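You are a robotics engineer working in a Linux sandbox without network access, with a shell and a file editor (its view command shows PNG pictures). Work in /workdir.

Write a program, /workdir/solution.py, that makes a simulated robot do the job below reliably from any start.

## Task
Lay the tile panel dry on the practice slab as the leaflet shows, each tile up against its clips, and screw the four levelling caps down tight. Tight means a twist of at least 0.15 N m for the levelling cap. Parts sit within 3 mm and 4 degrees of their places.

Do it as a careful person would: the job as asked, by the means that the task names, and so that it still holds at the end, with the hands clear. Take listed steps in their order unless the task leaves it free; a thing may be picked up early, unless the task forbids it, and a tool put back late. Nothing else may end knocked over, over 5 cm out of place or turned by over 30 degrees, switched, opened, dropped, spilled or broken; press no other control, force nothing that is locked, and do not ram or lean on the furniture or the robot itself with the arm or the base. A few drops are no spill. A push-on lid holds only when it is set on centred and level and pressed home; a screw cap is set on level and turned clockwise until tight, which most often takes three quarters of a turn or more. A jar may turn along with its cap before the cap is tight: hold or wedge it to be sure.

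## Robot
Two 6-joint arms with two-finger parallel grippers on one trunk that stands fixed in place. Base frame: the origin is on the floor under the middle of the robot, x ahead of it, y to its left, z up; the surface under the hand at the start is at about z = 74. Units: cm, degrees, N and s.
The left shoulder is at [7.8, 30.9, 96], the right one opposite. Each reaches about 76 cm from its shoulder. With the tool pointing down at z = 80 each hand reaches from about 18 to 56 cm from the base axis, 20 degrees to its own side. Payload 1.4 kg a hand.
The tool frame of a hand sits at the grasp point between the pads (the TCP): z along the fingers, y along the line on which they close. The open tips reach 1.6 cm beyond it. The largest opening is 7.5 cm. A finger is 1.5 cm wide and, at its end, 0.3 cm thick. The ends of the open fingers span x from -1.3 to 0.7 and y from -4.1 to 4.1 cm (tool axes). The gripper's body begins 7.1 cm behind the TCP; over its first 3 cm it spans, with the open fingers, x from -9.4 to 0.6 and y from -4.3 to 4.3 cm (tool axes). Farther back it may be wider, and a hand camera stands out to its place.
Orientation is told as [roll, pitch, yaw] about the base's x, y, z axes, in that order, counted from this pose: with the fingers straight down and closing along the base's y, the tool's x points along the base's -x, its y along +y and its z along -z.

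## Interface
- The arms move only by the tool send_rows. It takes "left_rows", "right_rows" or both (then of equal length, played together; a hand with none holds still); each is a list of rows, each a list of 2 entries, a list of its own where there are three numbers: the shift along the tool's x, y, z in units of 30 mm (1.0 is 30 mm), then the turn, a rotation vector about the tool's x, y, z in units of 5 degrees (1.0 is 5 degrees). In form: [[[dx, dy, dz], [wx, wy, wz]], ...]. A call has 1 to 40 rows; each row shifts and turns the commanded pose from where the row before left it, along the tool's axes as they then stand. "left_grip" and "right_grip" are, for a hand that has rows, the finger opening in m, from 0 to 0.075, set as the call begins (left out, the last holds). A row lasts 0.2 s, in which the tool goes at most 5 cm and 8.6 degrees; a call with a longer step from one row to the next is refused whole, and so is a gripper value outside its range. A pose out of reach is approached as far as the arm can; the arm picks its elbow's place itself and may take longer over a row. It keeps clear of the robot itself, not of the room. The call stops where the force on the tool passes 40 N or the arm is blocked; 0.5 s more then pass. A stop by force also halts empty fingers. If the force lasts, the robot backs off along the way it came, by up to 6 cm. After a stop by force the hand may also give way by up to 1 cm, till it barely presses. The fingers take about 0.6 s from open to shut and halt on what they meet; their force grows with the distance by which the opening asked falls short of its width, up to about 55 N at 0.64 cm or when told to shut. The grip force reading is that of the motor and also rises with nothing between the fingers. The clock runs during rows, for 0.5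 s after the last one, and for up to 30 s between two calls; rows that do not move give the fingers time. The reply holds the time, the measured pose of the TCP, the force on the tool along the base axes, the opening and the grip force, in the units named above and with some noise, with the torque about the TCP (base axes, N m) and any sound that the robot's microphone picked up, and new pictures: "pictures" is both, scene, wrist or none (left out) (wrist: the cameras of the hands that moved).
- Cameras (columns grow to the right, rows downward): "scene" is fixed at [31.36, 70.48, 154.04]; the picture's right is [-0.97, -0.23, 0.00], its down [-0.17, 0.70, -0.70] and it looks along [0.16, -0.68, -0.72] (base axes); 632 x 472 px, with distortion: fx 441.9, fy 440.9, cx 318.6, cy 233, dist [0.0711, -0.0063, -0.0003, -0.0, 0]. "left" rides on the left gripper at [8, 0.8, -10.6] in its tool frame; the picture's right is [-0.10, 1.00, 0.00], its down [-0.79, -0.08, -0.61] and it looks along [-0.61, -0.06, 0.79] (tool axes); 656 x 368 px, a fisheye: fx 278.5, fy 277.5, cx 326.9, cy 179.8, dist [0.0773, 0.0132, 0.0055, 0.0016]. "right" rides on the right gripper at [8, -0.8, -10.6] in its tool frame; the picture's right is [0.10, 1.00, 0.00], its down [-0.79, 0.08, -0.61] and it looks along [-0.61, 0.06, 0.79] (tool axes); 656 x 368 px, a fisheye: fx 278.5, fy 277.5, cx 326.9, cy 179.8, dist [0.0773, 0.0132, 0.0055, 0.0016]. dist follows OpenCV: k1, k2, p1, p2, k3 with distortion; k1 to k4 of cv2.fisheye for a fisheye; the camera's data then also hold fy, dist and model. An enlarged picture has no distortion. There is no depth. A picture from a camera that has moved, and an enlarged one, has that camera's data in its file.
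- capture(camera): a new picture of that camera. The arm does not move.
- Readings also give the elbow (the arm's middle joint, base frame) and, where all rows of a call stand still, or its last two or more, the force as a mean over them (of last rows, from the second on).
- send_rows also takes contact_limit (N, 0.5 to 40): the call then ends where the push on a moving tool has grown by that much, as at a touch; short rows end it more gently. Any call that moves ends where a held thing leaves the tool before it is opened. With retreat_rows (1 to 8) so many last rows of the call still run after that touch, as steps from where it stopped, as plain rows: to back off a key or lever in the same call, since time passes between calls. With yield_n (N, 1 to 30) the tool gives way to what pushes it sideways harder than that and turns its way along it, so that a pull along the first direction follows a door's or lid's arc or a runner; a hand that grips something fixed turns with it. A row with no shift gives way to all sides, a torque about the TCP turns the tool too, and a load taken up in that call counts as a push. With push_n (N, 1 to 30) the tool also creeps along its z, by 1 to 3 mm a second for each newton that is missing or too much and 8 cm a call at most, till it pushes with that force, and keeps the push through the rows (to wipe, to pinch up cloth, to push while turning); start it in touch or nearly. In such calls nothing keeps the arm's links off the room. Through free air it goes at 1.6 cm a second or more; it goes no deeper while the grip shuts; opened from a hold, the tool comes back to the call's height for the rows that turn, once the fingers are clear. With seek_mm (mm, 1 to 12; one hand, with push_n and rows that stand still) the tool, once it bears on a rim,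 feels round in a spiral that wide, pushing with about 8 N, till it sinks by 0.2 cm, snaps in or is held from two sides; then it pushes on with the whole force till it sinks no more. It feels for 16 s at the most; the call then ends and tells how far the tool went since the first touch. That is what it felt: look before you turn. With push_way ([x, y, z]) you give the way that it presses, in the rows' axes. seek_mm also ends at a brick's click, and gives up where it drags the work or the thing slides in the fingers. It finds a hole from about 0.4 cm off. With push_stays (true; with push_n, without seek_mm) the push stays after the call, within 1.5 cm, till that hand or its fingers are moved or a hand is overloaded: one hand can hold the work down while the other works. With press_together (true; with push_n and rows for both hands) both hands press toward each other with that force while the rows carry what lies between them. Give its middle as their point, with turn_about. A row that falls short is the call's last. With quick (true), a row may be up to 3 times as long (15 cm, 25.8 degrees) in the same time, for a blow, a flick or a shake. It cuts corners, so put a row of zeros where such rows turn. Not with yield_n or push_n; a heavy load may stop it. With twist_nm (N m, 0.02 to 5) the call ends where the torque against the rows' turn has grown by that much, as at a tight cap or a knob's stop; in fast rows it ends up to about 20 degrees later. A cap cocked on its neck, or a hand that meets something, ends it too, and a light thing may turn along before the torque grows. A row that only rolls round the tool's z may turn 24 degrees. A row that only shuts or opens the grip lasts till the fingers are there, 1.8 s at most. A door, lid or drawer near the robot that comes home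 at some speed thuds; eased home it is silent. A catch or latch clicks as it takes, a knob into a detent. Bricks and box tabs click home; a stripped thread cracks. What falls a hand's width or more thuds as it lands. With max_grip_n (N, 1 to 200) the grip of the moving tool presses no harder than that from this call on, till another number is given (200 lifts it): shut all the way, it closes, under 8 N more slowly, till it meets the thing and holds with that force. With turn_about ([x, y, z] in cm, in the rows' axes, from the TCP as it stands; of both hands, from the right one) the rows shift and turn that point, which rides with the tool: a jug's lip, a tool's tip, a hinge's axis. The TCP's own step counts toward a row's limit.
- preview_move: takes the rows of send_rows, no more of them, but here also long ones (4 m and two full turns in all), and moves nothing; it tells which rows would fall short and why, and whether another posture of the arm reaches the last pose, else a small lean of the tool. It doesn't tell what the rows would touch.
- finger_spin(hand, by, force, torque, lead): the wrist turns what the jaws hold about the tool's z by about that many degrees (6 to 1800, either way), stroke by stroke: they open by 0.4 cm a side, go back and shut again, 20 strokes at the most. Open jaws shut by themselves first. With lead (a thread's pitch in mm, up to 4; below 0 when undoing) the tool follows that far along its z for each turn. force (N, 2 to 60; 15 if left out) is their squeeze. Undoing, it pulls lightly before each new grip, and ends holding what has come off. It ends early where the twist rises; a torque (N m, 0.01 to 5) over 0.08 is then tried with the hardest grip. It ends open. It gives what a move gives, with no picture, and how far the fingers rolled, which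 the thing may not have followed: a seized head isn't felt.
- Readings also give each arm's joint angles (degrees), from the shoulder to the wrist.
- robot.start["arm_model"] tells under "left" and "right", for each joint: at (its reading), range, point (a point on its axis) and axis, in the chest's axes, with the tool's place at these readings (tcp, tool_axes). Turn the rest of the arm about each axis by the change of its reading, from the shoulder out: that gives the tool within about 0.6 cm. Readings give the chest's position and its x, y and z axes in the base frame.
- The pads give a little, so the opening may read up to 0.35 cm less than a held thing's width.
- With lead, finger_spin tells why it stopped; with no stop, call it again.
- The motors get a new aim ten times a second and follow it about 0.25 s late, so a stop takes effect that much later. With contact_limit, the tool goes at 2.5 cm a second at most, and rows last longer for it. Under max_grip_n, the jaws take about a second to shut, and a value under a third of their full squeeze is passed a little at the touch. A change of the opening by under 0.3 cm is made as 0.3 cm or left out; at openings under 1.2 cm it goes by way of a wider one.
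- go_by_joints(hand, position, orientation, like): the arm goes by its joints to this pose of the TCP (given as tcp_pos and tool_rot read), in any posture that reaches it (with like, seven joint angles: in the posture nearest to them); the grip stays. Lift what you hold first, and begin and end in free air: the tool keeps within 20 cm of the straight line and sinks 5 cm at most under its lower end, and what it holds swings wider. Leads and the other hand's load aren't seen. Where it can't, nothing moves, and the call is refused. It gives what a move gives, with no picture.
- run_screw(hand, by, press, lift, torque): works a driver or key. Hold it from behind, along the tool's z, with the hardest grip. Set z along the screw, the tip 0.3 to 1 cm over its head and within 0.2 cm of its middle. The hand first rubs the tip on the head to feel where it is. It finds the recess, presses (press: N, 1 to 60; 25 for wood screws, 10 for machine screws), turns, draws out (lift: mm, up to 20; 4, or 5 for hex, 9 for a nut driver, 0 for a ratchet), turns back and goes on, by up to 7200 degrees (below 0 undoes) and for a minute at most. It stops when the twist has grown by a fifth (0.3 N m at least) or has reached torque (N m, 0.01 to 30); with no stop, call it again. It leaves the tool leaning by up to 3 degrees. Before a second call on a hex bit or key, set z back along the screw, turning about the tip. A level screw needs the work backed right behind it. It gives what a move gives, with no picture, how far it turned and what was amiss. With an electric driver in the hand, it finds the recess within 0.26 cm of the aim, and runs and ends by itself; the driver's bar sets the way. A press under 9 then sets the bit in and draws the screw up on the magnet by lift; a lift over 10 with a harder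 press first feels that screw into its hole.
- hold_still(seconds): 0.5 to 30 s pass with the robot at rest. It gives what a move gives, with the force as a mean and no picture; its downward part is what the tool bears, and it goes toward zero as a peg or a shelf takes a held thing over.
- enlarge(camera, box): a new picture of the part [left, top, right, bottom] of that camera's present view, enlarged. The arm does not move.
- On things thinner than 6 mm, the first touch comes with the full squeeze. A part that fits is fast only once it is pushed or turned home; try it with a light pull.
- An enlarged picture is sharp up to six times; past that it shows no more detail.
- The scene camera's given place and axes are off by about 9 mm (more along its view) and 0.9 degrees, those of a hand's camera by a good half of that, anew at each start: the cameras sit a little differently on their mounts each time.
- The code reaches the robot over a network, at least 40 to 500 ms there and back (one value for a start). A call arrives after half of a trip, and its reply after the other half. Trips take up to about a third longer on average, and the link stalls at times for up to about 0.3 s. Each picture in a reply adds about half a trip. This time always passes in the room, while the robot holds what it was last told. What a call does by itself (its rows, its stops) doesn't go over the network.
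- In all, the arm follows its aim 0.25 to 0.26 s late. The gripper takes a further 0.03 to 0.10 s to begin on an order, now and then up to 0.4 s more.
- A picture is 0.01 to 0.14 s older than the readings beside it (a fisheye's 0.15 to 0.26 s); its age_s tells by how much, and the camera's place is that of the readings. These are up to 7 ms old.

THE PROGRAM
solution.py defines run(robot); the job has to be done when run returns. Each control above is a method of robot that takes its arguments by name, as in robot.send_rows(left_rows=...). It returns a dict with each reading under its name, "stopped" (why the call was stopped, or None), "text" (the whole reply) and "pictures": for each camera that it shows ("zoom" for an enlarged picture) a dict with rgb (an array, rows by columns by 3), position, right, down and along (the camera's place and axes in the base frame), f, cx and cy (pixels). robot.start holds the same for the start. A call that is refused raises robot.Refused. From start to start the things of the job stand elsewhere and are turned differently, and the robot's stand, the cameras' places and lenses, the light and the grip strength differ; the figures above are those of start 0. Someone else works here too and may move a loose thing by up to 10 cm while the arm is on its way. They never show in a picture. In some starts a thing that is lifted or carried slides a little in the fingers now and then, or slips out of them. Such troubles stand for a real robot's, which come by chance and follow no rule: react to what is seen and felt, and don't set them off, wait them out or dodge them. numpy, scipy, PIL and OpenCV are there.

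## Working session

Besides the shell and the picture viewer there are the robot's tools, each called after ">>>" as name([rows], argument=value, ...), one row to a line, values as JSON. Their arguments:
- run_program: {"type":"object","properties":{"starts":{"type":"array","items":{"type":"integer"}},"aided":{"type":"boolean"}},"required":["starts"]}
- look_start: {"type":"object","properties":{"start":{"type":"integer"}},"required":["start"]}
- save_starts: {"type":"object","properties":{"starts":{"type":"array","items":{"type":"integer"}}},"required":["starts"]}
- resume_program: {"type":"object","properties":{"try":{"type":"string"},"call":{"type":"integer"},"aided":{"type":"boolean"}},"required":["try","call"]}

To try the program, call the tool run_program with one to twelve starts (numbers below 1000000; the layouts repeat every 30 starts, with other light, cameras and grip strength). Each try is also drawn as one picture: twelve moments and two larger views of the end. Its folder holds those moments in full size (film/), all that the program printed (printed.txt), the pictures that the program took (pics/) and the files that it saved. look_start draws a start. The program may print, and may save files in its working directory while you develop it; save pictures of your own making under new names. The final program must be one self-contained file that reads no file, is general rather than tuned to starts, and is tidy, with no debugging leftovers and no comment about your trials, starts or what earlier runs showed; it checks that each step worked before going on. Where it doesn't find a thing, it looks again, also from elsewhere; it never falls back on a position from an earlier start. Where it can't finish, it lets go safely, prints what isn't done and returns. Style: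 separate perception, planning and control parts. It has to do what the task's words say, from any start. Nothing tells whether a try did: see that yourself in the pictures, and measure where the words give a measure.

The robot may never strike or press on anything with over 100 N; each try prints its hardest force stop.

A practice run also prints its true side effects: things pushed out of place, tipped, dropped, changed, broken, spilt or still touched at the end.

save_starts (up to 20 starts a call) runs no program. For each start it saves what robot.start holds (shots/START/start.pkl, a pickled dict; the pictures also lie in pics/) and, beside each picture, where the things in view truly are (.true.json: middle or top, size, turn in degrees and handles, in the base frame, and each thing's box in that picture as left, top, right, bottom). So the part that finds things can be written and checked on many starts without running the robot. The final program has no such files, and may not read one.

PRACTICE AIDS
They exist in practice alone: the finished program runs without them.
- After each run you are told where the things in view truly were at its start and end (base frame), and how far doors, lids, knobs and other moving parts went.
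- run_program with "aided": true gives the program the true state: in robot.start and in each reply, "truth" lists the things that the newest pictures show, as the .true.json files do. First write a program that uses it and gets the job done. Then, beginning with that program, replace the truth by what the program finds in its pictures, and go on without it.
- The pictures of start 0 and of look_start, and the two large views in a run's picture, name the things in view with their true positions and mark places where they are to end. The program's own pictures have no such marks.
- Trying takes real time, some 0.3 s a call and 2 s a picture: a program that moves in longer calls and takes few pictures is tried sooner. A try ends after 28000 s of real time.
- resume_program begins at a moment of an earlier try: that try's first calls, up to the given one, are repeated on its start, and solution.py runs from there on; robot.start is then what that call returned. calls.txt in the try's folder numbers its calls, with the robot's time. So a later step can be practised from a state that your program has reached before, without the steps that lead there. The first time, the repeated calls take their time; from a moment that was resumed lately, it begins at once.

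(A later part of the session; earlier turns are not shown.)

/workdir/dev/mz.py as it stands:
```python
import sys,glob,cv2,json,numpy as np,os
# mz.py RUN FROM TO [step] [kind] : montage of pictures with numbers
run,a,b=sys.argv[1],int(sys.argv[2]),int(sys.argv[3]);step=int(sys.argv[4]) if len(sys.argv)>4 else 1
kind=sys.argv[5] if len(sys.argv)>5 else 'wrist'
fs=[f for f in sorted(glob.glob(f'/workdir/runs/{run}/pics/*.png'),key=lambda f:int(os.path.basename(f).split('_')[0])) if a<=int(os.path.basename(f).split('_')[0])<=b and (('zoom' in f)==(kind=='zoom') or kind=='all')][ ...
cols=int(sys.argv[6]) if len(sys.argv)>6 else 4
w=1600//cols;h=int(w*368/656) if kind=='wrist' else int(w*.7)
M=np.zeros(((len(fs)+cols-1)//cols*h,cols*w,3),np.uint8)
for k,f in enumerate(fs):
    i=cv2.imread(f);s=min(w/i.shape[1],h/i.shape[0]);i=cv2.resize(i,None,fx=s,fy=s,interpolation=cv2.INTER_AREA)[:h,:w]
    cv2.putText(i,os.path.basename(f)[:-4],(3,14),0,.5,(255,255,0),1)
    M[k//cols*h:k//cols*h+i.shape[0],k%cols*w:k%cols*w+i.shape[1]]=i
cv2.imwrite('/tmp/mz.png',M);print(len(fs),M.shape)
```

View /tmp/f.png

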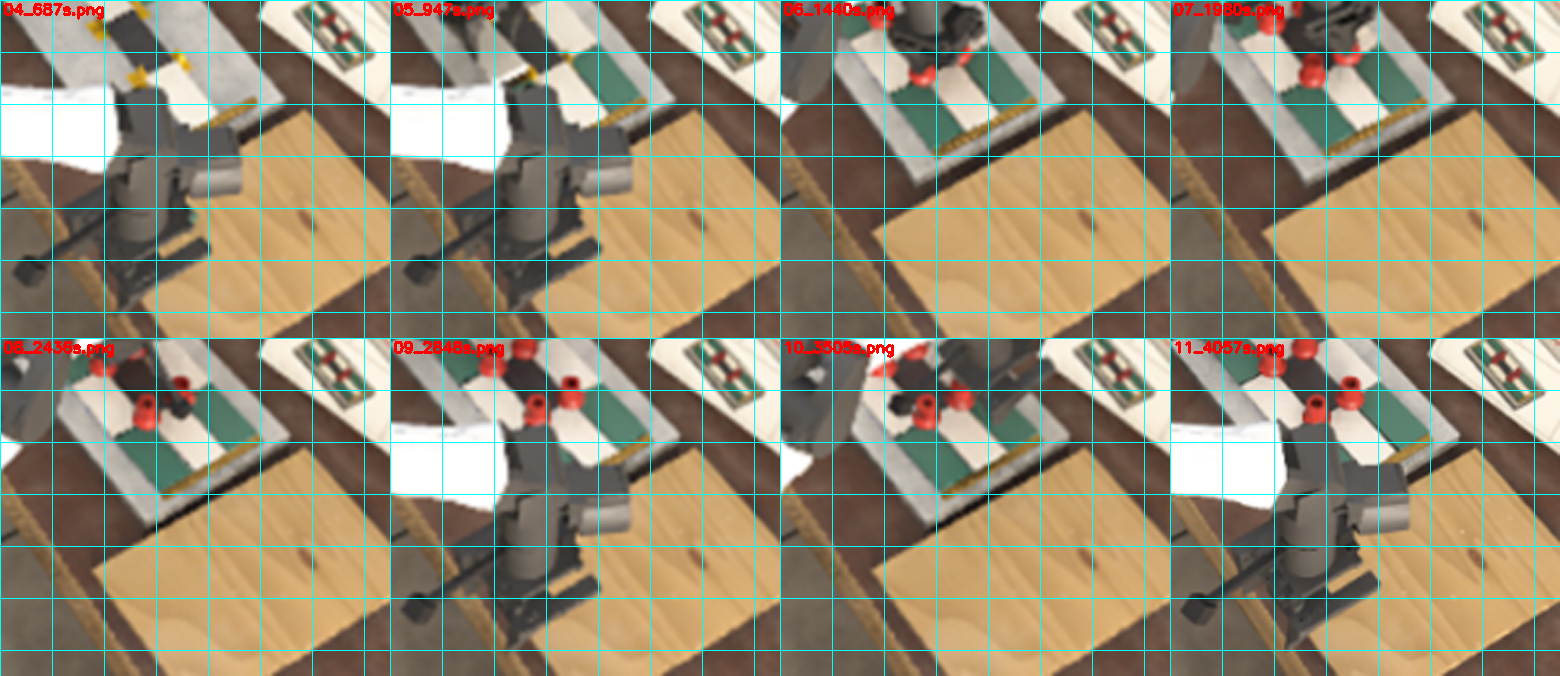

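View /tmp/mz.png

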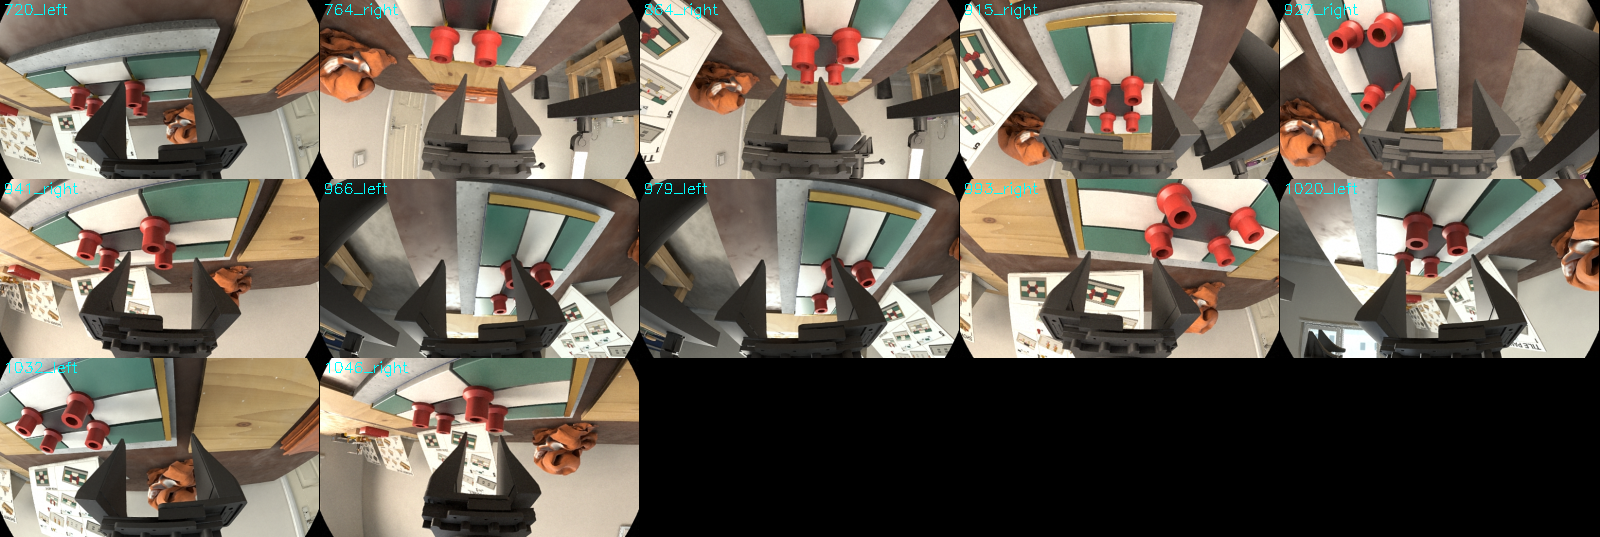

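```bash
cd /workdir; python3 dev/mz.py 029_start310 900 1075 1 wrist 6; sed -n '868,876p;920,936p;966,980p' runs/029_start310/calls.txt | tr '\n' ';'
```

```text
40 (1043, 1596, 3)
868 2201.1 s send_rows;869 2202.2 s send_rows;870 2202.8 s enlarge;871 2208.0 s send_rows;872 2209.2 s go_by_joints;873 2214.3 s send_rows;874 2215.5 s send_rows;875 2218.3 s send_rows;876 2219.8 s send_rows;920 2306.4 s send_rows;921 2307.6 s send_rows;922 2308.2 s enlarge;923 2312.9 s send_rows;924 2314.0 s send_rows;925 2314.7 s enlarge;926 2319.2 s send_rows;927 2320.3 s go_by_joints;928 2325.4 s send_rows;929 2326.6 s send_rows;930 2329.3 s send_rows;931 2330.9 s send_rows;932 2343.8 s send_rows;933 2349.0 s send_rows;934 2350.2 s go_by_joints;935 2352.5 s send_rows;936 2353.6 s go_by_joints;966 2408.1 s enlarge;967 2411.8 s send_rows;968 2413.0 s send_rows;969 2413.6 s enlarge;970 2418.4 s send_rows;971 2419.5 s go_by_joints;972 2424.4 s send_rows;973 2425.5 s send_rows;974 2428.3 s send_rows;975 2430.1 s send_rows;976 2435.9 s send_rows;977 2437.0 s send_rows;978 2438.1 s send_rows;979 2439.9 s send_rows;980 2442.6 s send_rows;
```

View /tmp/mz.png

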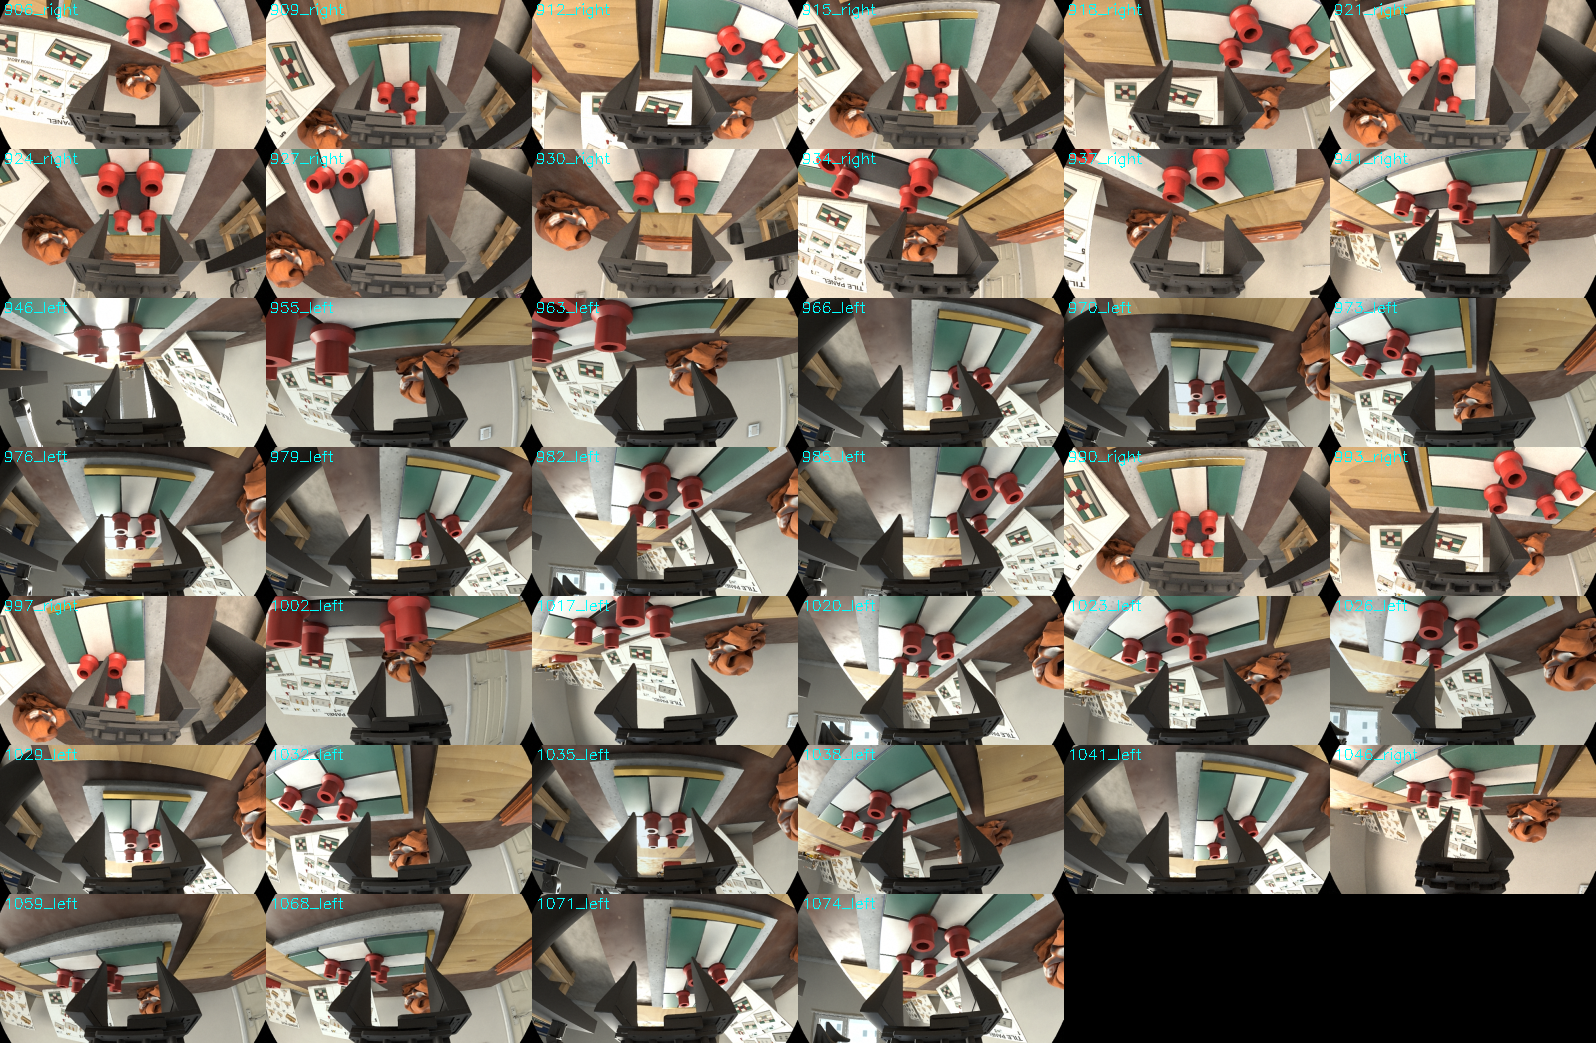

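```bash
cd /workdir; python3 - <<'EOF'
import cv2,json,numpy as np
names=['720_left','934_right','941_right','955_left','963_left','973_left','1032_left','1059_left']
T=[]
for n in names:
    p=f'runs/029_start310/pics/{n}'; j=json.load(open(p+'.json')); im=cv2.imread(p+'.png')
    xs=np.arange(70,40,-0.075); ys=np.arange(24,-5,-0.075)
    X,Y=np.meshgrid(xs,ys,indexing='ij'); P=np.stack([X,Y,np.full_like(X,75.6)],-1)-j['position']
    c=P@np.array([j['right'],j['down'],j['along']]).T
    r=np.hypot(c[...,0],c[...,1]); th=np.arctan2(r,c[...,2]); k=j['dist']
    d=th*(1+k[0]*th**2+k[1]*th**4+k[2]*th**6+k[3]*th**8)
    u=j['cx']+j['f']*d*c[...,0]/r; v=j['cy']+j['fy']*d*c[...,1]/r
    t=cv2.remap(im,u.astype('f4'),v.astype('f4'),cv2.INTER_CUBIC)
    cv2.putText(t,n,(3,14),0,.5,(255,255,0),1); T.append(t)
cv2.imwrite('/tmp/f.png',np.vstack([np.hstack(T[:4]),np.hstack(T[4:])]))
EOF
sed -n '876,902p' runs/029_start310/calls.txt | tr '\n' ';'
```

```text
876 2219.8 s send_rows;877 2224.6 s send_rows;878 2225.8 s send_rows;879 2227.3 s send_rows;880 2230.0 s send_rows;881 2231.8 s send_rows;882 2234.2 s send_rows;883 2235.3 s send_rows;884 2238.1 s send_rows;885 2239.8 s send_rows;886 2242.2 s send_rows;887 2244.1 s send_rows;888 2245.3 s send_rows;889 2248.1 s send_rows;890 2249.4 s send_rows;891 2250.5 s send_rows;892 2251.2 s enlarge;893 2255.9 s send_rows;894 2257.0 s send_rows;895 2257.6 s enlarge;896 2259.1 s go_by_joints;897 2261.5 s send_rows;898 2262.6 s send_rows;899 2263.2 s enlarge;900 2267.5 s send_rows;901 2268.7 s send_rows;902 2269.3 s enlarge;
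```

View /tmp/f.png

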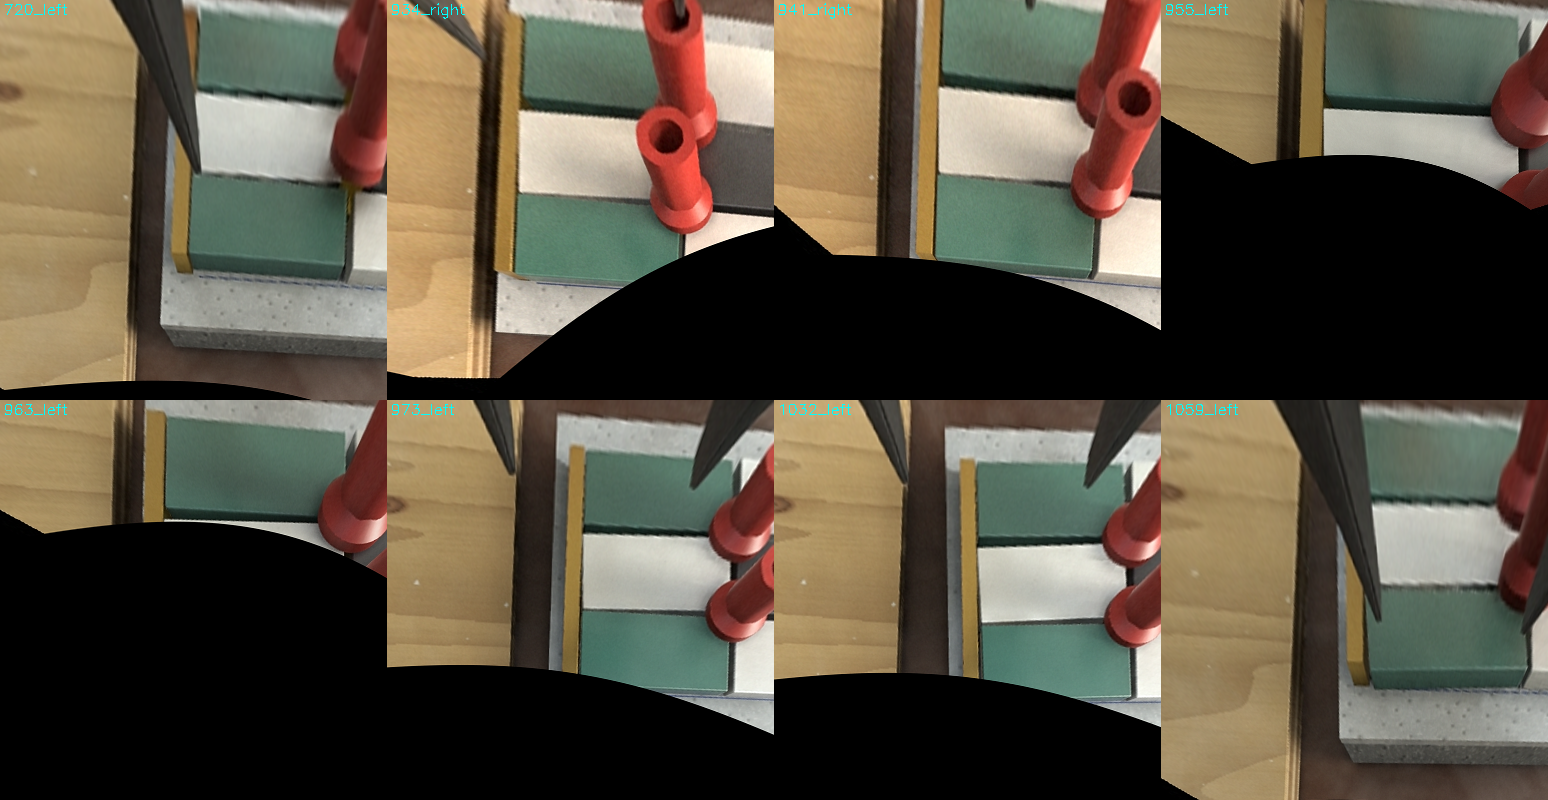

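```bash
cd /workdir; md5sum solution.py runs/029_start301/solution.py runs/029_start321/solution.py; python3 -m py_compile solution.py && grep -n "^import\|^from\|^def run" solution.py; grep -c "open(\|pickle\|truth\|# DEV" solution.py
```

```text
7df273d24c1cb7ebc83cf3fdd957ea6b  solution.py
7df273d24c1cb7ebc83cf3fdd957ea6b  runs/029_start301/solution.py
7df273d24c1cb7ebc83cf3fdd957ea6b  runs/029_start321/solution.py
3:import contextlib
4:import functools
5:import itertools
6:import math
7:from dataclasses import dataclass
9:import cv2
10:import numpy as np
11:from scipy import linalg, ndimage
12:from scipy.spatial import ConvexHull
13:from scipy.spatial.transform import Rotation
2910:def run(robot):
0
```

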